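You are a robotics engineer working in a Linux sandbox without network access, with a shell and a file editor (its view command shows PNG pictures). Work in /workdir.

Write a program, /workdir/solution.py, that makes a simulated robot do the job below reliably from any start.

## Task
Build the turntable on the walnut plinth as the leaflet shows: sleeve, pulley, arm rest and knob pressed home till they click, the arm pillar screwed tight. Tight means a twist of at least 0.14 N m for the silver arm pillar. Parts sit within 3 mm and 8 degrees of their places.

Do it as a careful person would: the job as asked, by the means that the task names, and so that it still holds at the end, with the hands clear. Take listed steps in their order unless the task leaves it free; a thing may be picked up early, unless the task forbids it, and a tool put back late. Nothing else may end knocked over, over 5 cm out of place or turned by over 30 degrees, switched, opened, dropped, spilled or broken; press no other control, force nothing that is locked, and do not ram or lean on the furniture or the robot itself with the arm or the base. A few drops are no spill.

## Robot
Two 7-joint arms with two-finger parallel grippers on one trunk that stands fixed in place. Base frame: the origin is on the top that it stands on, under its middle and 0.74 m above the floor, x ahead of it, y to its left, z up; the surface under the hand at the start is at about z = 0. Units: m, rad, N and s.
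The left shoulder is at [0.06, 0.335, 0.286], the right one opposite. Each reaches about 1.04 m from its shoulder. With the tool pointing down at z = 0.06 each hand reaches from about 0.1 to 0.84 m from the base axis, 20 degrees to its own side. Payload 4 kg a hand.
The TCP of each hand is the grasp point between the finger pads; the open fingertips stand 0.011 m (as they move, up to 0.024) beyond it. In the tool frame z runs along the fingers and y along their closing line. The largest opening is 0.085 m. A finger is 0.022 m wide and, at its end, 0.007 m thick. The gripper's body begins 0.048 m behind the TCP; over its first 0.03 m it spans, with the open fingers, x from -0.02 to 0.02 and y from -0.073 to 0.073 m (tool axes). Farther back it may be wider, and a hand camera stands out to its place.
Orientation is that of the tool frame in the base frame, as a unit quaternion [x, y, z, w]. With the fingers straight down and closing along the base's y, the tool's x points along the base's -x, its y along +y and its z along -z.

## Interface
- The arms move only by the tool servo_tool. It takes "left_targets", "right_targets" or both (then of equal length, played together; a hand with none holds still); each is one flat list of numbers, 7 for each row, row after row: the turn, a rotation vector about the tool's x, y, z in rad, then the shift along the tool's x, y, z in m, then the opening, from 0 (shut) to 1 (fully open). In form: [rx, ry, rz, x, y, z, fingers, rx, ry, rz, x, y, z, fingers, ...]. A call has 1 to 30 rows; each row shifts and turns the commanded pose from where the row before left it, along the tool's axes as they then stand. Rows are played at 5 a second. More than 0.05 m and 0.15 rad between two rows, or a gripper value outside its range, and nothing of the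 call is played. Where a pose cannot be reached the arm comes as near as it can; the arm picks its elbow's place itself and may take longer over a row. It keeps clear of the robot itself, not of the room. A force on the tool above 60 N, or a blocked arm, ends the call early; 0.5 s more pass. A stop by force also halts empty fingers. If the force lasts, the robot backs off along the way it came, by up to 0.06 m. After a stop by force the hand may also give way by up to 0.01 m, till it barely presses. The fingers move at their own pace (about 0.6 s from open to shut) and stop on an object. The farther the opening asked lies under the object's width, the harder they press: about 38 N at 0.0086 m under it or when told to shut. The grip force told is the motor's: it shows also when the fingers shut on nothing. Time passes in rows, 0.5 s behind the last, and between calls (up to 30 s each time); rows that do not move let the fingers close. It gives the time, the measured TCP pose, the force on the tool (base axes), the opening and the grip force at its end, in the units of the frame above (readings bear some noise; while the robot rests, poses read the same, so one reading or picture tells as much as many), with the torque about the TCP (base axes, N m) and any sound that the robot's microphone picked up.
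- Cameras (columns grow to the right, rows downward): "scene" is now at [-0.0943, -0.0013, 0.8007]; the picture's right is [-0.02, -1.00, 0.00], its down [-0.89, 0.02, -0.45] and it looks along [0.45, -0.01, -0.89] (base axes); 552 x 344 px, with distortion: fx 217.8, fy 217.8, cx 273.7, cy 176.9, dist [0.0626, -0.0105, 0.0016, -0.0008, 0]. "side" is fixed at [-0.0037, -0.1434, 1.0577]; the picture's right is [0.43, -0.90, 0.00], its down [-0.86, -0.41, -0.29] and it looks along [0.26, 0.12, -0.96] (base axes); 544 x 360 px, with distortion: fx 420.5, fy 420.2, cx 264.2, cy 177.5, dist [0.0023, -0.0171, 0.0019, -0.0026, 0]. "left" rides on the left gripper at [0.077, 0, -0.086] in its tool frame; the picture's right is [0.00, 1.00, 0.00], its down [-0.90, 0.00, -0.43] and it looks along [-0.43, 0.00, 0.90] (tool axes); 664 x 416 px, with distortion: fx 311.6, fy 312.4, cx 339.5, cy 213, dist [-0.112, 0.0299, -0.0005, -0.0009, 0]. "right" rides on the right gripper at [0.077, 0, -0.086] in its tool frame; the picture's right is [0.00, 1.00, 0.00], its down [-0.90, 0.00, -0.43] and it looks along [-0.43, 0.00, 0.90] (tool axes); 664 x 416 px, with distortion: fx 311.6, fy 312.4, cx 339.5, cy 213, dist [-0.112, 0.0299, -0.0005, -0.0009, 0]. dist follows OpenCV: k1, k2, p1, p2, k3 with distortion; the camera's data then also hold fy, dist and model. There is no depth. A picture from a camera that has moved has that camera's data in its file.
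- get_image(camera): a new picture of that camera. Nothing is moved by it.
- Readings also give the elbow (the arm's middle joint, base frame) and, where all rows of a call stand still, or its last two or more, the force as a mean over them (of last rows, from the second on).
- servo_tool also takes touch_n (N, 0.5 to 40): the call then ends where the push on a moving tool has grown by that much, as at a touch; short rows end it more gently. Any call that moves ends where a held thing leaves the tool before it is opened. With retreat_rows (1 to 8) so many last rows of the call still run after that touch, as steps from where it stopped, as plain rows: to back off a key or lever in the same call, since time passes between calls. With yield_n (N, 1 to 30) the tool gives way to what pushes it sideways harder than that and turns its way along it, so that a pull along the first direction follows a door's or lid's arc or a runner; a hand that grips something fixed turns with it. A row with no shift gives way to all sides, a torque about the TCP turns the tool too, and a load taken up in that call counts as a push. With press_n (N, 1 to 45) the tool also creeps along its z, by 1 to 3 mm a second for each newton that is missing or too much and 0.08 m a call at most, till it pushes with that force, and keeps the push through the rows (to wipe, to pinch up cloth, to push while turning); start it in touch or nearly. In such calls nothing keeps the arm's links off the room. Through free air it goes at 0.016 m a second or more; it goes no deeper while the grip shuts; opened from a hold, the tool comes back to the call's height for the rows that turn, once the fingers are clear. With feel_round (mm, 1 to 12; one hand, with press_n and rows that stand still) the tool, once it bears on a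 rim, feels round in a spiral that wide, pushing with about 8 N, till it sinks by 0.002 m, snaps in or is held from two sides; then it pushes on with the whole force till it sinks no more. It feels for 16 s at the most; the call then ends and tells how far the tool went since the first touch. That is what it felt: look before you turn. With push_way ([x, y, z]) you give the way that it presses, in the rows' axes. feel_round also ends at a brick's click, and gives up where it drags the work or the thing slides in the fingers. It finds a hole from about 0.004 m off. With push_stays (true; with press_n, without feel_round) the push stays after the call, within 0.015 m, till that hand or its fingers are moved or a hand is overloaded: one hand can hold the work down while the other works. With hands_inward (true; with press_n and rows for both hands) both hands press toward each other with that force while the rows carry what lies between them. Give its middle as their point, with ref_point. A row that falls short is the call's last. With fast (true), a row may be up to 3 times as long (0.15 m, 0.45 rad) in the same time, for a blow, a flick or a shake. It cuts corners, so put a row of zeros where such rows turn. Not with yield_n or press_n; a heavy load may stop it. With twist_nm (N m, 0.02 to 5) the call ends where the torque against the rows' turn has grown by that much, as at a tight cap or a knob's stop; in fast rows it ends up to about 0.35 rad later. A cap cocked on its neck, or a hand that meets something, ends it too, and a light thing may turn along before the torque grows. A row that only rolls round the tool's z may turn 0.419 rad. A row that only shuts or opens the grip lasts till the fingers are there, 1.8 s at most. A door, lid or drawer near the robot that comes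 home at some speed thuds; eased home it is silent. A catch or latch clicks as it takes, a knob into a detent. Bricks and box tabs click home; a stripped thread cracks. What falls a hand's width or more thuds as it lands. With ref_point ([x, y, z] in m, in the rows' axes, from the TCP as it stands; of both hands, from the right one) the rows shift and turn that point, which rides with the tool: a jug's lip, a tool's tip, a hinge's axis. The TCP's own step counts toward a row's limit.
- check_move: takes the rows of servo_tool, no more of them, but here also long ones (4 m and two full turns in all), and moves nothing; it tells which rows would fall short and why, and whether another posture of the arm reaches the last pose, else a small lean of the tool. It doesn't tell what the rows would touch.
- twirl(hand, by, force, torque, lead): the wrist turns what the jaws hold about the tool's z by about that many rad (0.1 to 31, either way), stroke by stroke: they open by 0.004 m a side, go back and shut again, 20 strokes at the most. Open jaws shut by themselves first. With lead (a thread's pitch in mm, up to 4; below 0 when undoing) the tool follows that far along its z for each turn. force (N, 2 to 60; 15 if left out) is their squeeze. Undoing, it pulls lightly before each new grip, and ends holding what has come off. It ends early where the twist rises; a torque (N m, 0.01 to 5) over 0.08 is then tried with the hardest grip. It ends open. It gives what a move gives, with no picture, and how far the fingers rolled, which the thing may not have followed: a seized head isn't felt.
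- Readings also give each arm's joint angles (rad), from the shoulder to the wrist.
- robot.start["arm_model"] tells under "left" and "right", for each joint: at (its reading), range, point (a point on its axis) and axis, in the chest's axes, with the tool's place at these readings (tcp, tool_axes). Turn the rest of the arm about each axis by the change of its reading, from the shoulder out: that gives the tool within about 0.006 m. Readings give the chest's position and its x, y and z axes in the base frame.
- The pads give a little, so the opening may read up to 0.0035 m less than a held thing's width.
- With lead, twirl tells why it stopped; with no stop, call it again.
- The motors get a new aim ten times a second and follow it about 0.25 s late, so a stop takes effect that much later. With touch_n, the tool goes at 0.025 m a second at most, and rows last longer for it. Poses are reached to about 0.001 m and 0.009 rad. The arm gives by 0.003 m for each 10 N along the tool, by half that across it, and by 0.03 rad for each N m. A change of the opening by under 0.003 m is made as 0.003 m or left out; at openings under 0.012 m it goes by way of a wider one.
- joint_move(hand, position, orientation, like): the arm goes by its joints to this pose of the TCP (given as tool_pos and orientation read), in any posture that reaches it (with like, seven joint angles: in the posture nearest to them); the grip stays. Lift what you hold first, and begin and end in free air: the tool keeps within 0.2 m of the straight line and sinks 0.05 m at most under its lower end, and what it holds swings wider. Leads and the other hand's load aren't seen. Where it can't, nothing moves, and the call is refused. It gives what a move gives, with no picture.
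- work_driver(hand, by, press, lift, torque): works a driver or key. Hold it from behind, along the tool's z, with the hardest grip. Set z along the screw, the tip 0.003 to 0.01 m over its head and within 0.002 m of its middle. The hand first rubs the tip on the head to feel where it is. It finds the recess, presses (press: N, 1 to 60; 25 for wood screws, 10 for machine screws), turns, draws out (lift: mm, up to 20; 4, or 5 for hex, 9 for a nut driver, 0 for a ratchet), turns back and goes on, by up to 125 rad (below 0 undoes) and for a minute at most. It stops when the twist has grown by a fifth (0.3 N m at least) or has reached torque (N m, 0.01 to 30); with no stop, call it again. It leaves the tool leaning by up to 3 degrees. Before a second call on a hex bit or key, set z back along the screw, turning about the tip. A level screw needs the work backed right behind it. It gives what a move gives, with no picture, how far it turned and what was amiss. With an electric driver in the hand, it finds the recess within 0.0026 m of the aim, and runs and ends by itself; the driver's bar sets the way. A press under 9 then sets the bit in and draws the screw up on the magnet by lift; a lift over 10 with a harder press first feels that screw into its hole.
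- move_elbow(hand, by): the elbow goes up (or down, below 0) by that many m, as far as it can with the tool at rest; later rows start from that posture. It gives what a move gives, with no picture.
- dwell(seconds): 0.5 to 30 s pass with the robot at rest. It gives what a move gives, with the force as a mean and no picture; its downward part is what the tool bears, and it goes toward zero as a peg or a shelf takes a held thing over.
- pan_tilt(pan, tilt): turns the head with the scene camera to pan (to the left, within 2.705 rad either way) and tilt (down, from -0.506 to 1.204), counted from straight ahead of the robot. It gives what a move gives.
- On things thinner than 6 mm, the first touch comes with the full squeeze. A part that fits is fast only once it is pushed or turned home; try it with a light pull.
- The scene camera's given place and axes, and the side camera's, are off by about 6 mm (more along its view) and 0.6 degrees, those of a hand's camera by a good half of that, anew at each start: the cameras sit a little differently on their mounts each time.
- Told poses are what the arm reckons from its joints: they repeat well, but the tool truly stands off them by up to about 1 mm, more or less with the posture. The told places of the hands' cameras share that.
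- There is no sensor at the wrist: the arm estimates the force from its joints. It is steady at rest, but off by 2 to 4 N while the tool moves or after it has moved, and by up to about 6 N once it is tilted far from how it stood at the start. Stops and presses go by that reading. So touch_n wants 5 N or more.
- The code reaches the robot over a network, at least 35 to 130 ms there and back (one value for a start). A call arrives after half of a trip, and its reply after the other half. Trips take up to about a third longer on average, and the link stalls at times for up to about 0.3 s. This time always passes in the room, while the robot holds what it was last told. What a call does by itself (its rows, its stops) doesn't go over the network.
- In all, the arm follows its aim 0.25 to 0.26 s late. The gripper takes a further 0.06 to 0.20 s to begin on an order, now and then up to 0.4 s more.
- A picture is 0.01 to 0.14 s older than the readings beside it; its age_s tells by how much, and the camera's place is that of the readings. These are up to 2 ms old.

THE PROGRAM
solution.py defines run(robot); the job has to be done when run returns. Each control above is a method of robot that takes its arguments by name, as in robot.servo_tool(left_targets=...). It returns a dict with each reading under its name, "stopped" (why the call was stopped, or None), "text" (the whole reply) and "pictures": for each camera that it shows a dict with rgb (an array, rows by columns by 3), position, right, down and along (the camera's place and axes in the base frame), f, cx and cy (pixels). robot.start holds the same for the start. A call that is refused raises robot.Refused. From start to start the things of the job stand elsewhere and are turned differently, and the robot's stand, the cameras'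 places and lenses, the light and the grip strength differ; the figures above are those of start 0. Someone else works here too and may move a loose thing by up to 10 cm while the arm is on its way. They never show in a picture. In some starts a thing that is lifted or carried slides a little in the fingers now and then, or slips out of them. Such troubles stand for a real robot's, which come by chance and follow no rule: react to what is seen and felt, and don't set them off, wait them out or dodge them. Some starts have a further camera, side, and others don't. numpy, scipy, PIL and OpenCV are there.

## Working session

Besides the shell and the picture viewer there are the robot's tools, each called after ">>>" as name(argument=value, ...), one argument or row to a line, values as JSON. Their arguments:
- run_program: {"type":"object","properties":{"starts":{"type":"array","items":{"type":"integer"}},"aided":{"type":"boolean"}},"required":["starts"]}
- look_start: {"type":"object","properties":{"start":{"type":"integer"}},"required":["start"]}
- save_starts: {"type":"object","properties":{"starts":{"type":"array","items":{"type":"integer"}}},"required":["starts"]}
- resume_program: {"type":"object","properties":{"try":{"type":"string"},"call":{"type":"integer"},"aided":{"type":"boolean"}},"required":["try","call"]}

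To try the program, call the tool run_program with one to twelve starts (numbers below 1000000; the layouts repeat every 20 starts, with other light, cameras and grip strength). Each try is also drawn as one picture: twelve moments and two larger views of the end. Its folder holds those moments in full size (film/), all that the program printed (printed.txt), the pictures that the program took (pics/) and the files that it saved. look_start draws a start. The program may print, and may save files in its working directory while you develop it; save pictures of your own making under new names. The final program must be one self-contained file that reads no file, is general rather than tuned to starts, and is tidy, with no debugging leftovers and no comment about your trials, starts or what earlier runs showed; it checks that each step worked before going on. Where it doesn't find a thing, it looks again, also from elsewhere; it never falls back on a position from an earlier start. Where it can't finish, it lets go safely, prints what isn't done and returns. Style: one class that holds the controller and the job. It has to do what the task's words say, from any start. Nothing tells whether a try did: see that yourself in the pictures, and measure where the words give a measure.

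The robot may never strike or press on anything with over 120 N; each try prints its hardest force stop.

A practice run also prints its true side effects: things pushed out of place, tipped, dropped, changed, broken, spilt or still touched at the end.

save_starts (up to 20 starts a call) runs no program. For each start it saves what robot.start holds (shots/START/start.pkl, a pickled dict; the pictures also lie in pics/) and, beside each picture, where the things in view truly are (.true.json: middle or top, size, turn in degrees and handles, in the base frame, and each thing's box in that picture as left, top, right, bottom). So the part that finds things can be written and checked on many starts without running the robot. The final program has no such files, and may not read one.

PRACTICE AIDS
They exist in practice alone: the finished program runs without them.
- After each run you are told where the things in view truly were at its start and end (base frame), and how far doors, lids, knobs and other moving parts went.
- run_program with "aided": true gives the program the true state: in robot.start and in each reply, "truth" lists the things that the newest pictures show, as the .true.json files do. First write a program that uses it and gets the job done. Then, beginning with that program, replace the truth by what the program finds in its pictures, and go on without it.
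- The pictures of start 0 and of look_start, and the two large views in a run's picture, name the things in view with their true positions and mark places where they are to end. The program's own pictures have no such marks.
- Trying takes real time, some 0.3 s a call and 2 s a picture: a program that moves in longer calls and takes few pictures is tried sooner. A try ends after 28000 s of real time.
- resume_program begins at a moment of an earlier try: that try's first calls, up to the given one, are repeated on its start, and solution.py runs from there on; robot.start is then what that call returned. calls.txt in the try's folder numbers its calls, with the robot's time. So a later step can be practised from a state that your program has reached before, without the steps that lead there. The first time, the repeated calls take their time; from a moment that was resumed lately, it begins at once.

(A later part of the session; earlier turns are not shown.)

```bash
cd /workdir; cat src/0_head.py src/a_geo.py src/b_models.py
```

```text
"""Builds the turntable on the walnut plinth, step by step as its leaflet shows."""

from functools import lru_cache
from itertools import product
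from types import SimpleNamespace

import cv2
import numpy as np
from numpy.lib.stride_tricks import sliding_window_view
from scipy.spatial.transform import Rotation

# ---------------------------------------------------------------- geometry

MM = 0.001
EX, EY, EZ = np.eye(3)


def unit(v):
    v = np.asarray(v, float)
    return v / np.maximum(np.linalg.norm(v, axis=-1, keepdims=True), 1e-12)


def turn(vector):
    """The rotation matrix of a rotation vector."""
    return cv2.Rodrigues(np.asarray(vector, float))[0]


def turn_vector(matrix):
    return Rotation.from_matrix(matrix).as_rotvec()


def frame(rotation=None, origin=(0, 0, 0)):
    pose = np.eye(4)
    if rotation is not None:
        pose[:3, :3] = rotation
    pose[:3, 3] = origin
    return pose


def inverse(pose):
    return frame(pose[:3, :3].T, -pose[:3, :3].T @ pose[:3, 3])


def carry(pose, points):
    return np.asarray(points, float) @ pose[:3, :3].T + pose[:3, 3]


def shifted(pose, by):
    return frame(pose[:3, :3], pose[:3, 3] + by)


def nudged(pose, step):
    """The pose moved by step[:3] and turned about its own origin by step[3:]."""
    return frame(turn(step[3:6]) @ pose[:3, :3], pose[:3, 3] + step[:3])


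def swing(start, end):
    """The least rotation that takes one direction to another."""
    axis = np.cross(start, end)
    angle = np.arctan2(np.linalg.norm(axis), np.dot(start, end))
    if np.linalg.norm(axis) < 1e-9:
        axis = np.cross(start, EX if abs(start[0]) < 0.9 else EY)
    return turn(unit(axis) * angle)


def angle_between(a, b):
    return float(np.arccos(np.clip(np.dot(unit(a), unit(b)), -1, 1)))


def heading(angle):
    return np.array([np.cos(angle), np.sin(angle), 0.0])


def directions(count):
    """Directions spread evenly over the sphere, straight up and down among them."""
    z = 1 - (2 * np.arange(count) + 1) / count
    angle = np.arange(count) * np.pi * (3 - 5 ** 0.5)
    return np.vstack([EZ, -EZ, np.c_[np.sqrt(1 - z * z) * np.cos(angle), np.sqrt(1 - z * z) * np.sin(angle), z]])


def cylinder(diameter, low, high, x=0, y=0):
    """An upright cylinder; sizes in mm."""
    return SimpleNamespace(round=True, pose=frame(None, np.array([x, y, (low + high) / 2]) * MM),
                           half=np.array([diameter, diameter, high - low]) * MM / 2)


def rod(diameter, start, end):
    """A cylinder between two points; sizes in mm."""
    start, end = np.array(start) * MM, np.array(end) * MM
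    return SimpleNamespace(round=True, pose=frame(swing(EZ, unit(end - start)), (start + end) / 2),
                           half=np.array([diameter * MM, diameter * MM, np.linalg.norm(end - start)]) / 2)


def block(xs, ys, zs, rotation=None):
    """A box from its extents in mm, turned about the origin if need be."""
    ends = np.sort(np.array([xs, ys, zs], float), axis=1) * MM
    return SimpleNamespace(round=False, pose=frame(rotation) @ frame(None, ends.mean(1)),
                           half=(ends[:, 1] - ends[:, 0]) / 2)


def placed(solids, pose):
    return [SimpleNamespace(round=s.round, pose=pose @ s.pose, half=s.half) for s in solids]


def distance(solids, points):
    """How far each point lies outside the nearest of the solids (negative inside)."""
    best = np.full(points.shape[:-1], np.inf)
    for solid in solids:
        local = np.abs((points - solid.pose[:3, 3]) @ solid.pose[:3, :3])
        if solid.round:
            over = np.stack([np.hypot(local[..., 0], local[..., 1]), local[..., 2]], -1) - solid.half[1:]
        else:
            over = local - solid.half
        outside = np.sqrt((np.maximum(over, 0) ** 2).sum(-1))
        best = np.minimum(best, outside + np.minimum(over.max(-1), 0))
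    return best


def hidden(solids, points, eye, grow=-0.00015):
    """Which points have one of the solids between them and the eye."""
    covered = np.zeros(len(points), bool)
    for solid in solids:
        start = (points - solid.pose[:3, 3]) @ solid.pose[:3, :3]
        way = (eye - points) @ solid.pose[:3, :3] + 1e-12
        half = np.maximum(solid.half + grow, 1e-5)
        one, two = (-half - start) / way, (half - start) / way
        near, far = np.minimum(one, two).max(1), np.maximum(one, two).min(1)
        if solid.round:
            a = (way[:, :2] ** 2).sum(1)
            b = (way[:, :2] * start[:, :2]).sum(1)
            root = b * b - a * ((start[:, :2] ** 2).sum(1) - half[0] ** 2)
            span = np.sqrt(np.maximum(root, 0))
            near = np.maximum(near, (-b - span) / a)
            far = np.where(root > 0, np.minimum(far, (-b + span) / a), -1)
        covered |= (far > np.maximum(near, 0)) & (near < 1)
    return covered


def ring(diameter, z, x=0, y=0, spacing=2.0, count=None):
    """Points on a level circle, each followed by its tangent; sizes in mm."""
    count = count or int(np.clip(np.pi * diameter / spacing, 12, 72))
    angle = (np.arange(count) + 0.5) * 2 * np.pi / count
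    cos, sin, zero = np.cos(angle), np.sin(angle), np.zeros(count)
    points = np.c_[x + cos * diameter / 2, y + sin * diameter / 2, z + zero] * MM
    return np.c_[points, -sin, cos, zero]


def stroke(start, end, spacing=2.0):
    """Points on a straight edge, each followed by its tangent; sizes in mm."""
    start, end = np.array(start, float), np.array(end, float)
    count = int(np.clip(np.linalg.norm(end - start) / spacing, 1, 30))
    points = start + (end - start) * ((np.arange(count) + 0.5) / count)[:, None]
    return np.c_[points * MM, np.tile(unit(end - start), (count, 1))]


def solid_edges(solid):
    size = solid.half / MM
    if solid.round:
        edges = [ring(2 * size[0], side * size[2]) for side in (-1, 1)]
    else:
        corners = np.array(list(product((-1, 1), repeat=3)))
        edges = [stroke(a * size, b * size) for a, b in product(corners, corners)
                 if np.abs(b - a).sum() == (b - a).sum() == 2]
    edges = np.vstack(edges)
    return np.c_[carry(solid.pose, edges[:, :3]), edges[:, 3:] @ solid.pose[:3, :3].T]


def model(solids, marks=(), **facts):
    """A thing's solids, the edges that a picture can show of it, and what else is known."""
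    edges = np.vstack([solid_edges(s) for s in solids] + list(marks))
    return SimpleNamespace(solids=solids, marks=marks, edges=edges, **facts)


def outline(thing, eye):
    """All edges of a model, with the flanks of its cylinders as they lie for this eye."""
    edges = [thing.edges]
    for solid in thing.solids:
        if solid.round:
            local = (eye - solid.pose[:3, 3]) @ solid.pose[:3, :3]
            radius, half = solid.half[0], solid.half[2]
            spread = np.arccos(min(1.0, radius / max(np.hypot(local[0], local[1]), 1e-9)))
            count = int(np.clip(half / (0.75 * MM), 1, 30))
            along = ((np.arange(count) + 0.5) / count * 2 - 1)[:, None] * half * EZ
            for side in (-1, 1):
                foot = radius * heading(np.arctan2(local[1], local[0]) + side * spread)
                edges.append(np.c_[carry(solid.pose, foot + along), np.tile(solid.pose[:3, 2], (count, 1))])
    return np.vstack(edges)


# ---------------------------------------------------------------- pictures

def project(lens, points):
    """Pixels of points given in the camera's frame."""
    depth = np.maximum(points[..., 2], 1e-3)
    x, y = points[..., 0] / depth, points[..., 1] / depth
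    k1, k2, p1, p2, k3 = lens.dist
    r = np.minimum(x * x + y * y, 4.0)
    bend = 1 + r * (k1 + r * (k2 + r * k3))
    return np.stack([lens.fx * (x * bend + 2 * p1 * x * y + p2 * (r + 2 * x * x)) + lens.cx,
                     lens.fy * (y * bend + p1 * (r + 2 * y * y) + 2 * p2 * x * y) + lens.cy], -1)


def in_picture(lens, pixels, border=4):
    return ((pixels > border) & (pixels < np.array(lens.size) - 1 - border)).all(-1)


def sample(image, pixels):
    """The image's values at an array of pixels, interpolated."""
    flat = pixels.reshape(-1, 2).astype(np.float32)
    count = len(flat)
    flat = np.vstack([flat, np.zeros((256 - count % 256, 2), np.float32)]).reshape(-1, 256, 2)
    values = cv2.remap(image, flat, None, cv2.INTER_LINEAR, borderMode=cv2.BORDER_REPLICATE)
    return values.reshape(-1, *image.shape[2:])[:count].reshape(pixels.shape[:-1] + image.shape[2:])


def edge_pixels(lens, to_camera, edges):
    """Where edge points fall in the picture, and the edges' normals there."""
    pixels = project(lens, carry(to_camera, edges[:, :3]))
    along = unit(project(lens, carry(to_camera, edges[:, :3] + 1e-4 * edges[:, 3:])) - pixels)
    return pixels, along[:, ::-1] * (1, -1)


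def find_edges(image, pixels, normals, reach):
    """For each point, the offset along its normal to the likeliest edge, and that edge's contrast."""
    offsets = np.arange(-reach - 1.5, reach + 1.51, 0.5)
    line = pixels[:, None] + offsets[None, :, None] * normals[:, None]
    aside = (normals[:, ::-1] * (1, -1))[:, None]
    profile = sum(sample(image, line + k * aside) for k in (-1.2, 0, 1.2)) / 3
    slope = np.linalg.norm(profile[:, 2:] - profile[:, :-2], axis=-1)
    before, here, after = slope[:, :-2], slope[:, 1:-1], slope[:, 2:]
    offsets = offsets[2:-2]
    merit = np.sqrt(here) * np.exp(-(offsets / reach) ** 2) * ((here >= before) & (here >= after))
    rows, best = np.arange(len(pixels)), merit.argmax(1)
    before, here, after = before[rows, best], here[rows, best], after[rows, best]
    fine = 0.25 * (before - after) / np.minimum(before - 2 * here + after, -1e-6)
    return offsets[best] + np.clip(fine, -0.25, 0.25), here * (merit[rows, best] > 0)


def doubled(vectors):
    """Plane vectors with their angles doubled, so that opposite ones are alike."""
    x, y = vectors[..., 0], vectors[..., 1]
    return np.stack([x * x - y * y, 2 * x * y], -1)


def edge_field(image):
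    """For each pixel, the doubled direction across its edge; its length tells how sure the edge is."""
    slopes = np.stack([cv2.Sobel(image, -1, k, 1 - k, scale=0.125) for k in (1, 0)], -1)
    return doubled(slopes).mean(2) / ((slopes ** 2).sum(-1).mean(2) + 12)[..., None]


def ramp(values, low, high):
    return np.clip((values - low) / (high - low), 0, 1)


def materials(image, field):
    """How much each pixel looks like each of the kit's materials."""
    small = cv2.medianBlur(cv2.resize(image, None, fx=0.25, fy=0.25, interpolation=cv2.INTER_AREA).astype(np.uint8), 39)
    here = np.log(image + 8)
    lighter = here[..., 1] - np.log(cv2.resize(small[..., 1].astype(np.float32), image.shape[1::-1]) + 8)
    warm, gold = here[..., 0] - here[..., 1], here[..., 1] - here[..., 2]
    grey = (np.abs(warm - 0.04) < 0.09) & (np.abs(gold - 0.06) < 0.11) & (image[..., 1] > 80) & (image[..., 0] < 240)
    warm, gold = (hue - (np.percentile(hue[grey], 40) if grey.mean() > 0.02 else 0.05) for hue in (warm, gold))
    yellow = ramp(gold - 1.3 * warm, 0.15, 0.4) * ramp(warm + (image[..., 0] > 245), 0, 0.1)
    teal = ramp(0.3 * np.minimum(gold, 0.4) - warm, 0.08, 0.2) * (image[..., 0] < 245)
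    red = ramp(warm - gold, 0.15, 0.35)
    plain = (1 - yellow) * (1 - teal) * (1 - ramp(gold, 0.4, 0.55))
    dark = ramp(-lighter, 0.25, 0.7) * plain
    glare = 0.6 * ramp(image[..., 1], 235, 250) * ramp(lighter, 0.05, 0.25)
    cream = ramp(warm + gold, 0.05, 0.11) * ramp(-gold, -0.25, -0.18) * ramp(lighter, -0.6, -0.25) * (1 - red)
    steel = ramp(cv2.GaussianBlur(np.hypot(*field.transpose(2, 0, 1)), (0, 0), 2.5), 0.1, 0.45) * plain * (1 - 0.5 * dark)
    busy = cv2.GaussianBlur(np.hypot(*field.transpose(2, 0, 1)), (0, 0), 4) - np.linalg.norm(cv2.GaussianBlur(field, (0, 0), 4), axis=-1)
    return {"brass": np.maximum(yellow, glare), "yellow": yellow, "teal": teal, "dark": dark, "steel": steel, "glint": ramp(busy, 0.05, 0.3) * plain * (1 - 0.5 * dark),
            "rubber": np.maximum(0.7 * dark, red), "cream": np.maximum(cream, glare)}

# ---------------------------------------------------------------- the kit (mm)

BOARD_TOP, PLINTH_TOP = 9, 51
# Places on the plinth, from the middle of its footprint: x away from the robot, y to the left.
BEARING, IDLER_STUD, MOTOR = (8, 27), (35, 63), (50.9, 84.2)
REST_HOLE, ARM_STUD, KNOB_SHAFT = (-30, -112), (58, -112), (-80, 120)

DECK = model([block((-105, 105), (-145, 145), (25, PLINTH_TOP))],
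             [ring(16.2, PLINTH_TOP, *BEARING), ring(8.2, PLINTH_TOP, *REST_HOLE)])
PLINTH = model(DECK.solids + [cylinder(13.8, 51, 62, *IDLER_STUD), cylinder(5.2, 62, 75, *IDLER_STUD),
                              cylinder(4.3, 51, 63, *MOTOR), cylinder(7, 51, 63, *ARM_STUD),
                              cylinder(5.9, 51, 64, *KNOB_SHAFT)],
               [ring(16.2, PLINTH_TOP, *BEARING), ring(8.2, PLINTH_TOP, *REST_HOLE)])
# The project board with its collars, the tonearm's cradle and the platter's battens, about the plinth.
BOARD = model([block((-152, 128), (-420, 420), (0, BOARD_TOP)),
               cylinder(32, 9, 26, -110.5, -255), cylinder(26, 9, 33, 88, -320), cylinder(24, 9, 24, -110, -385),
               cylinder(20, 9, 21, 58, -195), block((-52, -42), (-207, -183), (9, 32)),
               block((-67, -57), (215, 385), (9, 17)), block((33, 43), (215, 385), (9, 17))])
LEAFLET_LEAN = np.radians(30)
LEAFLET = model([block((-2, 0), (-210, 210), (4, 305), turn(LEAFLET_LEAN * EY))])
LEAFLET_STAND = [block((0, 193), (-210, 210), (0, 5)), block((45, 110), (-170, 170), (0, 80)),
                 block((110, 193), (-210, 210), (0, 190))]
# The crumpled shirt at the board's end: its heap, and its outline on the table.
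SHIRT = [cylinder(178, 0, 35, -2, -8), block((-97, 48), (30, 80), (0, 25)), cylinder(100, 0, 35, 58, -50),
         cylinder(155, 35, 70, 0, -12), cylinder(125, 70, 128, 13, -10)]
SHIRT_HEM = [(-117, 19), (-107, 74), (-55, 94), (5, 97), (47, 76), (75, 34), (98, -6), (98, -61), (75, -99),
             (10, -108), (-35, -88), (-75, -36)]
# What stands round the table, about the plinth.
SURROUNDINGS = [block((430, 900), (-900, 900), (0, 450)), block((-200, 450), (-1100, -770), (0, 600)),
                block((-200, 450), (800, 1100), (0, 600)), block((-90, 160), (430, 685), (0, 110))]


def turned_part(material, sections, marks=(), extra=(), grip=0, tilts=(0, 90), reversible=False):
    """A part made of coaxial cylinders (diameter, low, high), with z up as it is to be fitted.

    grip: the section that the jaws take; tilts: how it comes to rest on a flat top, in degrees."""
    part = model([cylinder(*s) for s in sections] + list(extra), marks, material=material, sections=sections,
                 grip=sections[grip], tilts=np.radians(tilts), reversible=reversible, keyed=bool(extra),
                 spins=np.arange(24) * np.pi / 12)
    part.coloured = part.solids
    part.middle = np.mean(max(sections, key=lambda s: s[0] ** 2 * (s[2] - s[1]))[1:]) * MM * EZ
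    part.radius = np.linalg.norm(part.edges[:, :3] - part.middle, axis=1).max()
    return part


def platter_model():
    spokes = [turn(k * 2 * np.pi / 3 * EZ) for k in range(3)]
    rim = [block((68, 89.5), (-11.5, 11.5), (0, 9), turn(k * np.pi / 12 * EZ)) for k in range(24)]
    edges = [ring(d, 9.3, count=72) for d in (179.8, 174.2, 144.6, 136)] + [ring(7.2, 9), ring(52, 9)]
    edges += [stroke(r @ (27, y, 9), r @ (66, y, 9)) for r in spokes for y in (-8, 8)]
    solids = [cylinder(52, 0, 9)] + [block((24, 70), (-8, 8), (0, 9), r) for r in spokes] + rim
    return SimpleNamespace(solids=solids, edges=np.vstack(edges), material="dark", coloured=rim, grip=(52, 0, 9),
                           middle=0.0045 * EZ, radius=0.09, reversible=False, keyed=True, tilts=np.zeros(1),
                           spins=np.arange(3) * 2 * np.pi / 3)


def tonearm_model():
    dark = [cylinder(23.6, 0, 19), block((-152, -120), (-8.7, 8.7), (11, 15.3)), block((-149.5, -130), (-7, 7), (1.3, 11)),
            block((11, 40), (-6.6, 6.6), (3, 7))]
    return model(dark + [rod(7, (-11, 0, 12), (-120, 0, 12)), cylinder(5.6, 7, 23.5, 29.2)], material="dark", coloured=dark,
                 grip=(23.6, 0, 19), middle=np.array([-0.056, 0, 0.012]), radius=0.097, reversible=False, keyed=True,
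                 tilts=np.zeros(1), spins=np.zeros(1))


PARTS = {
    "pulley": turned_part("brass", [(15.6, 0, 21)], [ring(5.3, 0), ring(5.3, 21)], reversible=True),
    "sleeve": turned_part("brass", [(15.2, 0, 16), (27.2, 16, 27)], [ring(9.6, 27)], grip=1, tilts=(0, 70, 90, 180)),
    "hub": turned_part("cream", [(8, 0, 22), (52, 22, 40), (6.8, 40, 73.5)], grip=1, tilts=(0, 44, 124)),
    "idler": turned_part("rubber", [(35, 0, 12)], [ring(d, z) for d in (6, 16) for z in (0, 12)], reversible=True),
    "pillar": turned_part("steel", [(25.7, 0, 13), (20, 13, 34.5), (5.7, 34.5, 47.5)], grip=1, tilts=(0, 98)),
    "knob": turned_part("teal", [(23, 0, 18)], [ring(6.5, 0)], tilts=(0, 90, 180)),
    "rest": turned_part("dark", [(7.6, 0, 11.6), (15.5, 11.6, 51)], grip=1, tilts=(90,),
                        extra=[placed([block((-4, 4), (-1.3, 1.3), (0, 10.6))], frame(turn(-0.16 * s * EX), (0, 0.0062 * s, 0.051)))[0]
                               for s in (-1, 1)]),
    "counterweight": turned_part("brass", [(25.4, 0, 12)], [ring(5.8, 0), ring(5.8, 12)], reversible=True),
    "adapter": turned_part("yellow", [(37.7, 0, 10)], [ring(7, 0), ring(7, 10)], reversible=True),
    "weight": turned_part("dark", [(41.5, 0, 15.6), (21.6, 15.6, 28)], [ring(7.5, 0)], tilts=(0, 90, 130, 180)),
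    "platter": platter_model(),
    "tonearm": tonearm_model(),
}


def fitting(name, place, seat, entry, fastening=None, on=None):
    """Where a part goes: the heights of its foot when it is home and when it meets its pin or hole."""
    return name, SimpleNamespace(seat=np.array([*place, seat]) * MM, depth=(entry - seat) * MM, fastening=fastening, on=on)


# In the leaflet's order.
STEPS = dict([fitting("pulley", MOTOR, 51, 63, "click"), fitting("sleeve", BEARING, 35, 51, "click"),
              fitting("hub", BEARING, 40, 62, on="sleeve"), fitting("idler", IDLER_STUD, 62, 75),
              fitting("pillar", ARM_STUD, 51, 63, "thread"), fitting("knob", KNOB_SHAFT, 51, 64, "click"),
              fitting("rest", REST_HOLE, 39.4, 51, "click"), fitting("platter", BEARING, 80, 113.5, on="hub"),
              fitting("tonearm", ARM_STUD, 85.5, 98.5, on="pillar"),
              fitting("counterweight", (ARM_STUD[0] + 29.2, ARM_STUD[1]), 92.5, 109, on="tonearm"),
              fitting("adapter", BEARING, 89.6, 113.5, on="platter"), fitting("weight", BEARING, 99.8, 113.5, on="adapter")])

THREAD_PITCH, THREAD_LENGTH, PILLAR_TWIST = 1.25, 0.005, 0.2

GRID = 0.004
SMALL_PARTS = tuple(name for name, part in PARTS.items() if hasattr(part, "sections"))


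@lru_cache(None)
def aspect(name, degrees):
    """What a small part shows to an eye at this angle from its axis: edges, and points spread over its area."""
    part = PARTS[name]
    sight = turn(np.radians(degrees) * EY)
    eye = part.middle + 0.25 * sight[:, 2]
    edges = outline(model([s for s in part.solids if s.round], part.marks), eye)
    grid = np.mgrid[-10:11, -10:11].reshape(2, -1).T * part.radius / 10 @ sight[:, :2].T
    behind = part.middle + grid + 0.3 * (part.middle + grid - eye)
    return (edges[~hidden(part.solids, edges[:, :3], eye)] - np.r_[part.middle, 0, 0, 0],
            grid[hidden(part.solids, behind, eye, -0.0006)])


@lru_cache(None)
def footprints(name):
    """For each way that a part may rest: its turn, and a filter that picks its footprint out of a chart."""
    part, filters = PARTS[name], []
    half = int(part.radius / GRID) + 4
    grid = np.mgrid[-half:half + 1, -half:half + 1, :1].reshape(3, -1).T * GRID
    for tilt in np.unique(np.minimum(part.tilts, np.pi - part.tilts).round(3)):
        for yaw in np.arange(0, 2 * np.pi, 0.08 if name == "tonearm" else 0.4 if tilt else 7):
            rotation = turn(yaw * EZ) @ turn(tilt * EY)
            solids = placed(part.coloured, frame(rotation, -rotation @ part.middle))
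            inside, near, around = (hidden(solids, grid - 0.2 * EZ, 20 * EZ, grow) for grow in (0, 0.003, 0.011))
            around &= ~near
            filters.append((rotation, (inside / inside.sum() - 1.6 * around / around.sum()).reshape(2 * half + 1, -1)))
    return filters


def facing(axis, toward):
    """The rotation with its z along the axis and its x as near as can be to the other direction."""
    toward = toward + (6e-7, 6.4e-7, 4.8e-7)
    x, y, z = axis
    ahead = toward - axis * (axis @ toward)
    a, b, c = ahead / np.sqrt(ahead @ ahead)
    return np.array([[a, y * c - z * b, x], [b, z * a - x * c, y], [c, x * b - y * a, z]])


@lru_cache(None)
def skin(name):
    """Points all over a small part's round sides."""
    return np.vstack([ring(diameter, z, count=32)[:, :3] for diameter, low, high in PARTS[name].sections
                      for z in np.linspace(low, high, 2 + int((high - low) / 4))])


def lowest(thing, pose):
    return carry(pose, thing.edges[:, :3])[:, 2].min()


# ---------------------------------------------------------------- the robot

HANDS = ("right", "left")
OPEN = 0.085
CAMERA_AXIS = unit([-0.43, 0, 0.9028])
CAMERA_MOUNT = frame(np.c_[EY, np.cross(CAMERA_AXIS, EY), CAMERA_AXIS], (0.077, 0, -0.086))
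MAST = [cylinder(105, 0, 60), block((-40, 80), (-28, 28), (0, 150)), rod(56, (0, 0, 100), (-110, 0, 800))]


def tool_turn(azimuth, lean=0.0):
    """Fingers down; the camera looks toward the azimuth, and leaning brings it down."""
    return turn(azimuth * EZ) @ turn(-lean * EY) @ np.diag([-1.0, 1.0, -1.0])


def fingertip(opening):
    """How far the fingertips stand beyond the TCP."""
    return np.sqrt(0.0575 ** 2 - (opening / 2 - 0.0055) ** 2) - 0.033


def finger_solids(opening):
    """The fingers as they hide things from the hand's camera, in the tool's frame."""
    gap, tip = opening / 2 / MM, fingertip(opening) / MM
    return [block((-w, w), (s * (gap + a), s * (gap + b)), (tip - c, tip - d)) for s in (-1, 1)
            for w, a, b, c, d in ((12, -0.3, 9, 38, -1), (13, 6, 15, 40, 5), (21, -8, 36, 90, 38))]


def hand_spheres(opening):
    """Spheres (x, y, z, radius) in the tool's frame that stand for the gripper and its camera."""
    gap, tip = opening / 2 / MM, fingertip(opening) / MM
    outer = (63 + 0.24 * gap - 9, -65 - 0.65 * gap)
    knuckle = (gap + 19, tip - 48)
    balls = []
    for s in (-1, 1):
        balls += [(x, s * (gap + y), tip, 0) for x in np.linspace(-11, 11, 5) for y in (0, 7.5)]
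        balls += [(x, s * (gap + y), tip - z, 0) for x in (-11, 11) for y in (0, 7.5) for z in (5, 11, 20, 32)]
        balls += [(x, s * (gap + 8), tip - z, 5) for x in (-4, 4) for z in (11, 20, 29)]
        balls += [(x, s * (gap + 8), tip - 44, 8) for x in (-8, 8)]
        balls += [(x, s * (knuckle[0] + (outer[0] - knuckle[0]) * k), knuckle[1] + (outer[1] - knuckle[1]) * k, 12)
                  for x in (-8, 8) for k in (0, 0.33, 0.67, 1)]
        balls += [(0, s * 18, -72, 24), (60, s * 26, -152, 26)]
    balls += [(0, 0, -105, 42), (0, 0, -135, 42), (0, 0, -170, 42), (0, 0, -215, 44), (0, 0, -262, 48),
              (0, 0, -310, 56), (-38, 0, -99, 21), (-38, 0, -112, 21), (83, 0, -101, 21), (55, 0, -115, 13)]
    return np.array(balls, float) * MM


def hold_set(found, spins):
    """Holds (the tool's pose in the part's frame, width, lean, merit), each to be tried at these spins."""
    return SimpleNamespace(**dict(zip(("tools", "widths", "leans", "merits"), map(np.array, zip(*found)))), spins=spins)


def tips_at(point, azimuth, lean, width):
    """The tool's pose with the middle between its fingertips at a point."""
    rotation = tool_turn(azimuth, lean)
    return frame(rotation, point - fingertip(width) * rotation[:, 2])


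def side_holds(name, section):
    """The ways to take a part across one of its round sections."""
    part = PARTS[name]
    width, low, high = np.array(section) * MM
    middle, half = (low + high) / 2, (high - low) / 2
    if name == "platter":
        ways = product((0, np.pi), np.radians([0, 10, -10]), (0.0065, 0.008), (0.001, 0.0025))
    elif name == "tonearm":
        ways = product((0, np.pi), np.radians([0, 15, -15]), (0,), (0.004, 0.008))
    else:
        leans = np.radians([0, 15, 30, 38, 45, 52, 60, 70, 80, 90])
        ways = [(0, lean, ahead * np.sign(lean), middle + z * np.sign(np.cos(lean)))
                for lean in np.unique(np.r_[leans, -leans, np.pi - leans, leans[1:] - np.pi].round(6))
                for ahead in ((0,) if abs(np.sin(lean)) < 0.3 else (-0.002, 0.001, 0.0035, 0.0055))
                for z in np.arange(-half - 0.002, half - 0.003, max(0.002, half / 3))]
    spheres = hand_spheres(width + 0.002)
    for azimuth, lean, ahead, z in ways:
        tool = tips_at(np.array([ahead, 0, z]), azimuth, lean, width)
        across, _, along = carry(inverse(tool), np.linspace(low, high, 41)[:, None] * EZ).T
        inset = np.minimum(0.011 - np.abs(across), fingertip(width) - along)
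        contact = 2 * half * np.mean((inset > 0.001) & (along > fingertip(width) - 0.035))
        gap = (distance(part.solids, carry(tool, spheres[:, :3])) - spheres[:, 3]).min()
        if contact > 0.0045 and inset.max() > 0.0025 and gap > 0.0004:
            yield tool, width, lean, -0.008 / min(contact, 0.014) - 0.005 / min(inset.max(), 0.008) - (section != part.grip)


def end_holds(name):
    """The ways to take a short part that lies on its side by its two ends."""
    length = PARTS[name].sections[0][2] * MM
    for side, aside, ahead in product((1, -1), (0, 0.004, -0.004, 0.007, -0.007), (-0.0025, 0, 0.003, 0.0055)):
        tool = frame(np.c_[side * EY, side * EZ, EX], (ahead - fingertip(length), aside, length / 2))
        yield tool, length, np.pi / 2, -2.4 - 60 * abs(aside) - 200 * max(0, 0.003 - ahead)


@lru_cache(None)
def holds(name):
    """The ways to take a part."""
    part = PARTS[name]
    found = [hold for section in (part.sections if name in ("sleeve", "weight") else [part.grip])
             for hold in side_holds(name, section)]
    return hold_set(found + (list(end_holds(name)) if name in ("pulley", "knob") else []), part.spins)


def top_holds(height, width, spins):
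    """Poses from above with the fingertips at a height on a part's axis: to take a fork or, shut, to press.

    Fingers that lean press with their lower edge."""
    return hold_set([(tips_at(height * EZ, azimuth, lean, width) @ frame(None, 0.0105 * np.sign(lean) * (width == 0) * -EX),
                      width, lean, -5 * abs(lean)) for azimuth, lean in product((0, np.pi), (0, 0.2, -0.2))], spins)


def body_spheres(thing):
    """Points on a thing's edges, as spheres without size."""
    points = np.vstack([solid_edges(s)[::3, :3] for s in thing.solids])
    return np.c_[points, np.zeros(len(points))][::1 + len(points) // 150]


def clearance(solids, points, radii, most=0.03):
    """For each set of spheres, their gaps to the nearest solid, counted up to `most`."""
    gaps = np.zeros(points.shape[:2]) + most
    reach = (radii + most)[:, None]
    low, high = points.min(0) - reach, points.max(0) + reach
    for solid in solids:
        middle, extent = solid.pose[:3, 3], np.abs(solid.pose[:3, :3]) @ solid.half
        near = np.nonzero(((middle + extent > low) & (middle - extent < high)).all(1))[0]
        if len(near):
            rows, columns = np.nonzero(points[:, near, 2] < middle[2] + extent[2] + reach[near, 0])
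            columns = near[columns]
            close = (np.abs(points[rows, columns] - middle) < extent + reach[columns]).all(1)
            rows, columns = rows[close], columns[close]
            gaps[rows, columns] = np.minimum(gaps[rows, columns], distance([solid], points[rows, columns]) - radii[columns])
    return gaps


def carry_all(poses, points):
    return points @ poses[:, :3, :3].transpose(0, 2, 1) + poses[:, None, :3, 3]


def between(start, end, share):
    spin = turn_vector(start[:3, :3].T @ end[:3, :3])
    return frame(start[:3, :3] @ turn(spin * share), start[:3, 3] + (end[:3, 3] - start[:3, 3]) * share)


def apart(one, two):
    """The distance and the angle between two poses."""
    return np.linalg.norm(one[:3, 3] - two[:3, 3]), np.linalg.norm(turn_vector(one[:3, :3].T @ two[:3, :3]))


class Setback(Exception):
    """Something did not go as planned; the step is begun again from a fresh look."""
```

```bash
cd /workdir; cat src/c_move.py
```

```text
class TurntableBuilder:
    """Drives both arms and does the job."""

    def __init__(self, robot):
        self.robot = robot
        self.state = dict(robot.start)
        self.arms = {hand: self.arm_facts(robot.start["arm_model"][hand]) for hand in HANDS}
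        self.aim = {hand: self.pose(hand) for hand in HANDS}
        self.jaws = {hand: OPEN for hand in HANDS}
        self.load = {hand: None for hand in HANDS}
        self.lens = {hand: self.lens_of(robot.start["pictures"][hand]) for hand in HANDS}
        self.mount = {hand: CAMERA_MOUNT for hand in HANDS}
        self.calibrated, self.parked = set(), set()
        self.plinth = self.board = self.leaflet = None
        self.clutter = []
        self.where, self.last_seen = {}, {}
        self.fitted = []
        self.sounds, self.tight = "", False

    # ------------------------------------------------------------ readings and plain moves

    def call(self, control, **arguments):
        reply = getattr(self.robot, control)(**arguments)
        self.state.update(reply)
        self.sounds += " ".join(line for line in reply["text"].splitlines() if line.startswith("heard"))
        return reply

    def pose(self, hand):
        return frame(Rotation.from_quat(self.state[hand + "_orientation"]).as_matrix(),
                     self.state[hand + "_tool_pos"])

    def joints(self, hand):
        return np.array(self.state[hand + "_joint angles"])

    def opening(self, hand):
        return float(self.state[hand + "_grip_width"])

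    def rows(self, hand, poses, step=np.inf, spin=np.inf):
        """The servo's rows that lead from the present aim through the poses."""
        rows, last = [], self.aim[hand]
        for pose in poses:
            length, angle = apart(last, pose)
            count = int(max(1, np.ceil(length / step), np.ceil(angle / spin)))
            stops = [between(last, pose, k / count) for k in range(count + 1)]
            for one, two in zip(stops, stops[1:]):
                move = inverse(one) @ two
                rows.append([*turn_vector(move[:3, :3]), *move[:3, 3], self.jaws[hand] / OPEN])
            last = pose
        return np.array(rows)

    def glide(self, hand, poses, step=0.045, spin=0.14, **options):
        """Move through the poses; tells why the move was cut short, if it was."""
        rows = self.rows(hand, poses, step, spin)
        for chunk in np.array_split(rows, int(np.ceil(len(rows) / 30))):
            reply = self.call("servo_tool", **{hand + "_targets": chunk.ravel().tolist()}, **options)
            if reply["stopped"]:
                self.aim[hand] = self.pose(hand)
                if "left the tool" in reply["stopped"] and self.load[hand]:
                    raise Setback(f"the {self.load[hand].name} slipped out of the fingers")
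                return reply["stopped"]
        length, angle = apart(self.pose(hand), poses[-1])
        self.aim[hand] = poses[-1] if length < 0.006 and angle < 0.05 and "press_n" not in options else self.pose(hand)
        return None

    def go(self, hand, poses, **options):
        """Move through free air, and make sure of having arrived."""
        stopped = self.glide(hand, poses, **options)
        length, angle = apart(self.pose(hand), poses[-1])
        if stopped or length > 0.006 or angle > 0.05:
            raise Setback(f"the {hand} hand did not get there ({stopped or 'out of reach'})")

    def steady(self, hand, pose):
        """Go to a pose near by, and take out what the servo leaves of the way."""
        self.go(hand, [pose])
        for _ in range(2):
            here = self.pose(hand)
            miss = np.r_[pose[:3, 3] - here[:3, 3], turn_vector(pose[:3, :3] @ here[:3, :3].T)]
            if np.linalg.norm(miss * (1, 1, 0.5, 0.04, 0.04, 0.04)) > 0.0005:
                self.go(hand, [nudged(self.aim[hand], 0.8 * miss)])

    def shift(self, hand, by, **options):
        """Move the aim by so much, whether or not the tool follows; tells why the move was cut short."""
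        return self.glide(hand, [shifted(self.aim[hand], by)], **options)

    def lower(self, hand, by, force):
        """Move straight down that far, or till the push has grown by the force; tells whether it touched."""
        return bool(self.shift(hand, -by * EZ, step=0.003, touch_n=force))

    def set_jaws(self, hand, opening):
        self.jaws[hand] = float(np.clip(opening, 0, OPEN))
        self.glide(hand, [self.aim[hand]] * 2)

    # ------------------------------------------------------------ kinematics

    def arm_facts(self, told):
        arm = SimpleNamespace(at=np.array(told["at"]), limit=np.array(told["range"]),
                              point=np.array(told["point"]) + self.state["chest position"], axis=unit(told["axis"]),
                              tool=frame(Rotation.from_matrix(np.array(told["tool_axes"]).T).as_matrix(),
                                         np.array(told["tcp"]) + self.state["chest position"]))
        points, axes, tool = (a[0] for a in self.forward(arm, np.zeros((1, 7))))
        arm.sign = np.sign(axes[:, 1] + axes[:, 2])
        arm.shoulder = np.r_[points[0, :2], points[1, 2]]
        arm.upper, arm.fore = points[3, 2] - points[1, 2], points[5, 2] - points[3, 2]
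        arm.offset, arm.hand = points[6, 1] - points[0, 1], tool[2, 3] - points[5, 2]
        arm.upright = tool[:3, :3]
        return arm

    @staticmethod
    def forward(arm, postures):
        """The joints' places and axes and the tool's pose for an array of postures."""
        moved = np.tile(np.eye(4), (len(postures), 1, 1))
        points, axes = [], []
        for j in range(7):
            points.append(moved[:, :3, :3] @ arm.point[j] + moved[:, :3, 3])
            axes.append(moved[:, :3, :3] @ arm.axis[j])
            step = np.tile(np.eye(4), (len(postures), 1, 1))
            step[:, :3, :3] = Rotation.from_rotvec((postures[:, j, None] - arm.at[j]) * arm.axis[j]).as_matrix()
            step[:, :3, 3] = arm.point[j] - step[:, :3, :3] @ arm.point[j]
            moved = moved @ step
        return np.stack(points, 1), np.stack(axes, 1), moved @ arm.tool

    def postures(self, hand, poses):
        """Elbow-up joint angles for the poses, and how far they keep from the joints' ends."""
        arm = self.arms[hand]
        wrist = poses[:, :3, 3] - arm.hand * poses[:, :3, 2] - arm.shoulder
        radius = np.sqrt(np.maximum(wrist[:, 0] ** 2 + wrist[:, 1] ** 2 - arm.offset ** 2, 1e-6))
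        azimuth = np.arctan2(wrist[:, 1], wrist[:, 0]) - np.arctan2(arm.offset, radius)
        span = radius ** 2 + wrist[:, 2] ** 2
        elbow = np.arccos(np.clip((span - arm.upper ** 2 - arm.fore ** 2) / (2 * arm.upper * arm.fore), -1, 1))
        shoulder = (np.arctan2(radius, wrist[:, 2])
                    - np.arctan2(arm.fore * np.sin(elbow), arm.upper + arm.fore * np.cos(elbow)))
        forearm = Rotation.from_euler("ZY", np.c_[azimuth, shoulder + elbow]).as_matrix()
        rest = forearm.transpose(0, 2, 1) @ poses[:, :3, :3] @ arm.upright.T
        angles = arm.sign * np.c_[azimuth, shoulder, 0 * azimuth, elbow, np.arctan2(rest[:, 1, 2], rest[:, 0, 2]),
                                  np.arccos(np.clip(rest[:, 2, 2], -1, 1)), np.arctan2(rest[:, 2, 1], -rest[:, 2, 0])]
        room = np.minimum(angles - arm.limit[:, 0], arm.limit[:, 1] - angles)
        # Keep off the stretched elbow, the straight wrist and the wrist's turn, which wanders with the elbow.
        room = np.c_[room[:, :4], room[:, 4] - 0.8, room[:, 5], 0.4 * room[:, 6], elbow - 0.3, abs(angles[:, 5]) - 0.1]
        return angles, room.min(1)

    def arm_spheres(self, hand, postures):
        """Spheres along the upper arm and the forearm, with their radii."""
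        points = self.forward(self.arms[hand], postures)[0]
        links = [(1, 3, k) for k in (0.25, 0.5, 0.75, 1)] + [(3, 5, k) for k in (0.2, 0.4, 0.6, 0.8)]
        return (np.stack([points[:, a] + k * (points[:, b] - points[:, a]) for a, b, k in links], 1),
                np.array([0.055, 0.05, 0.055, 0.07, 0.055, 0.05, 0.05, 0.055]))

    def column(self, hand):
        x, y = self.arms[hand].shoulder[:2] / MM
        return [cylinder(98, 0, 220, x, y), cylinder(130, 220, 340, x, y)]

    def arm_solids(self, hand):
        """The arm as it now stands, for the other arm to keep clear of."""
        points = self.forward(self.arms[hand], self.joints(hand)[None])[0][0] / MM
        tool = self.pose(hand)
        return ([rod(120, points[1], points[3]), rod(115, points[3], points[5]),
                 rod(130, points[3] - 60 * EZ, points[3] + 60 * EZ)]
                + placed([cylinder(100, -360, -130), block((-55, 100), (-76, 76), (-175, 25))], tool))

    @staticmethod
    def other(hand):
        return HANDS[hand == HANDS[0]]

    # ------------------------------------------------------------ keeping clear

    def obstacles(self, without=()):
        """The solids on and round the table, less the named parts."""
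        solids = [block((-2000, 2000), (-2000, 2000), (-100, 0))] + self.clutter
        solids += placed(PLINTH.solids + [block((-100, 100), (-140, 140), (0, 25))], self.plinth)
        solids += placed(BOARD.solids + SURROUNDINGS, self.board)
        solids += placed(LEAFLET.solids + LEAFLET_STAND, self.leaflet)
        for name, pose in self.where.items():
            if name not in without:
                solids += placed(PARTS[name].solids, pose)
        return solids

    def room_for(self, hand, poses, spheres, solids, other_arm=True):
        """For each pose: the gap of the hand's spheres to the robot or of the arm to anything, and the joints' room."""
        angles, room = self.postures(hand, poses)
        links, radii = self.arm_spheres(hand, angles)
        robot = MAST + self.column(self.other(hand)) + (self.arm_solids(self.other(hand)) if other_arm else [])
        gap = np.minimum(clearance(robot + self.column(hand), carry_all(poses, spheres[:, :3]), spheres[:, 3], 0.04).min(1),
                         clearance(robot + solids, links, radii, 0.04).min(1))
        return gap, room

    def moving_spheres(self, hand):
        spheres = hand_spheres(self.opening(hand) if self.load[hand] else self.jaws[hand])
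        if self.load[hand]:
            held = body_spheres(PARTS[self.load[hand].name])
            spheres = np.vstack([spheres, np.c_[carry(self.load[hand].pose, held[:, :3]), held[:, 3]]])
        return spheres

    def sweep(self, hand, start, end, lead=0):
        """Poses along the even turn of all joints from one pose to the other; the shoulder's turn may lead or lag."""
        arm = self.arms[hand]
        ends = self.postures(hand, np.array([start, end]))[0]
        if apart(start, self.aim[hand])[1] < 0.1:
            ends[0, 6] += 2 * np.pi * np.round((self.joints(hand)[6] - ends[0, 6]) / (2 * np.pi))

        def along(shares):
            ahead = np.outer(lead * shares * (1 - shares), (1, -1, -1, -1, -1, -1, 0))
            return self.forward(arm, ends[0] + (shares[:, None] + ahead) * (ends[1] - ends[0]))[2]

        fine = along(np.linspace(0, 1, 60))
        effort = np.cumsum([0] + [max(length / 0.04, angle / 0.13) for length, angle in map(apart, fine, fine[1:])])
        count = int(np.ceil(effort[-1] + 1e-6))
        shares = np.r_[0, np.interp(np.linspace(0, effort[-1], count + 1)[1:-1], effort, np.linspace(0, 1, 60)), 1]
        poses = along(shares)
        first, last = inverse(poses[0]) @ start, inverse(poses[-1]) @ end
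        return [pose @ between(first, last, share) for pose, share in zip(poses, shares)]

    def drawn_in(self, hand, pose, farthest, share=1.0):
        """The pose brought toward the arm's base, till its wrist is no farther from the shoulder than that."""
        wrist = pose[:3, 3] - self.arms[hand].hand * pose[:3, 2] - self.arms[hand].shoulder
        allowed = np.sqrt(max(farthest ** 2 - wrist[2] ** 2, 0.27 ** 2))
        return shifted(pose, -share * unit(wrist * (1, 1, 0)) * max(0, np.hypot(*wrist[:2]) - allowed))

    def ways(self, hand, start, goal):
        """Ways from one pose to another: up, across and down, the plainest first; the last keep near the arm's base."""
        level = [(h, h, 0, 0) for h in (0, 0.09, 0.12, 0.16, 0.2, 0.26, 0.33)]
        sloping = [(*ends, 0, 0) for h in (0.2, 0.3) for ends in ((0.1, h), (h, 0.1), (0, h), (h, 0))]
        curved = [(h, h, *curve) for h in (0.16, 0.22, 0.33) for curve in ((1, 0), (-1, 0), (0, 1))]
        for *heights, lead, draw_in in level + sloping + curved:
            path = self.sweep(hand, *(self.drawn_in(hand, shifted(pose, EZ * (height - pose[2, 3])), 0.72)
                                      if height > pose[2, 3] else pose for pose, height in zip((start, goal), heights)), lead)
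            yield [self.drawn_in(hand, pose, 0, draw_in * min(1, 3 * min(k, len(path) - 1 - k) / len(path)))
                   for k, pose in enumerate(path)]

    def route(self, hand, start, goal):
        """The first way to the goal that is well clear of everything, else the clearest one that will do, or None."""
        spheres, solids = self.moving_spheres(hand), self.obstacles()
        best, least = None, -0.011
        for path in self.ways(hand, start, goal):
            poses = np.array([start, goal] + path + [between(start, path[0], 0.5), between(goal, path[-1], 0.5)])
            gap = self.room_for(hand, poses, spheres, solids)[0]
            gaps = clearance(solids, carry_all(poses, spheres[:, :3]), spheres[:, 3]).min(1)
            spare = min(2 * (gaps[2:-2].min() - min(0.02, gaps[:2].max() - 0.002)),
                        4 * (gaps[-2:].min() - min(0.005, gaps[:2].min()) + 0.002),
                        gap[2:].min() - min(0.02, gap[:2].min() - 0.002))
            if spare > least:
                best, least = path, spare
            if spare > 0:
                break
        return best and [pose for pose in best if min(sum(apart(pose, start)), sum(apart(pose, goal))) > 1e-4] + [goal]

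    def folded(self, hand, outward):
        """A pose near the arm's own base, turned that far to its own side."""
        azimuth = outward * (1 if hand == "left" else -1)
        return frame(tool_turn(azimuth + np.pi), self.arms[hand].shoulder * (1, 1, 0) + 0.27 * heading(azimuth) + 0.22 * EZ)

    def way_to(self, hand, goal):
        """A clear way from here to the goal, if need be by way of a folded pose, or None."""
        path = self.route(hand, self.aim[hand], goal)
        for stop in (self.folded(hand, outward) for outward in (0, -0.6, 0.6)):
            first = not path and self.route(hand, self.aim[hand], stop)
            second = first and self.route(hand, stop, goal)
            if second:
                path = first + second
        return path

    def shortfall(self, hand, poses):
        """What the robot has against this way, or None."""
        kept = sorted(set(np.linspace(0, len(poses) - 1, min(len(poses), 24)).astype(int)) | {max(0, len(poses) - 2)})
        try:
            reply = self.robot.check_move(**{hand + "_targets": self.rows(hand, [poses[k] for k in kept]).ravel().tolist()})
        except self.robot.Refused:
            return None
        return reply["text"] if "would fall short" in reply["text"] else None

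    def unwind(self, hand):
        """Turn the shoulder back if the servo has let it wander; tells whether it did."""
        here = self.aim[hand]
        high = shifted(here, EZ * max(0, 0.24 - here[2, 3]))
        (like,), (room,) = self.postures(hand, high[None])
        if np.abs(self.joints(hand) - like)[:3].max() < 0.5 or room < 0:
            return False
        self.glide(hand, [high])
        try:
            self.call("joint_move", hand=hand, position=high[:3, 3].tolist(), like=like.tolist(),
                      orientation=Rotation.from_matrix(high[:3, :3]).as_quat().tolist())
        except self.robot.Refused:
            return False
        self.aim[hand] = high if apart(self.pose(hand), high)[0] < 0.003 else self.pose(hand)
        return True

    def travel(self, hand, goal, onward=()):
        """Go to the goal if it, and the poses after it, can be reached; tells whether the hand went."""
        self.aim[hand] = self.pose(hand)
        if np.abs(self.joints(hand)[[0, 2]]).max() > 2.3:
            self.unwind(hand)
        for may_unwind in (True, False):
            path = self.way_to(hand, goal)
            if path is None:
                break
            if not self.shortfall(hand, path + list(onward)):
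                self.parked.discard(hand)
                self.go(hand, path)
                return True
            if not (may_unwind and self.unwind(hand)):
                break
        return False

    def park(self, hand):
        """Fold the arm away to its own side, as far as there is room."""
        if hand in self.parked:
            return
        poses, spheres = np.array([self.folded(hand, outward) for outward in np.linspace(0.2, 1.7, 11)]), self.moving_spheres(hand)
        gaps = clearance(self.obstacles(), carry_all(poses, spheres[:, :3]), spheres[:, 3]).min(1)
        for goal in poses[:max(1, np.argmax(np.r_[gaps, 0] < 0.02))][::-3]:
            if self.travel(hand, goal):
                self.parked.add(hand)
                return
```

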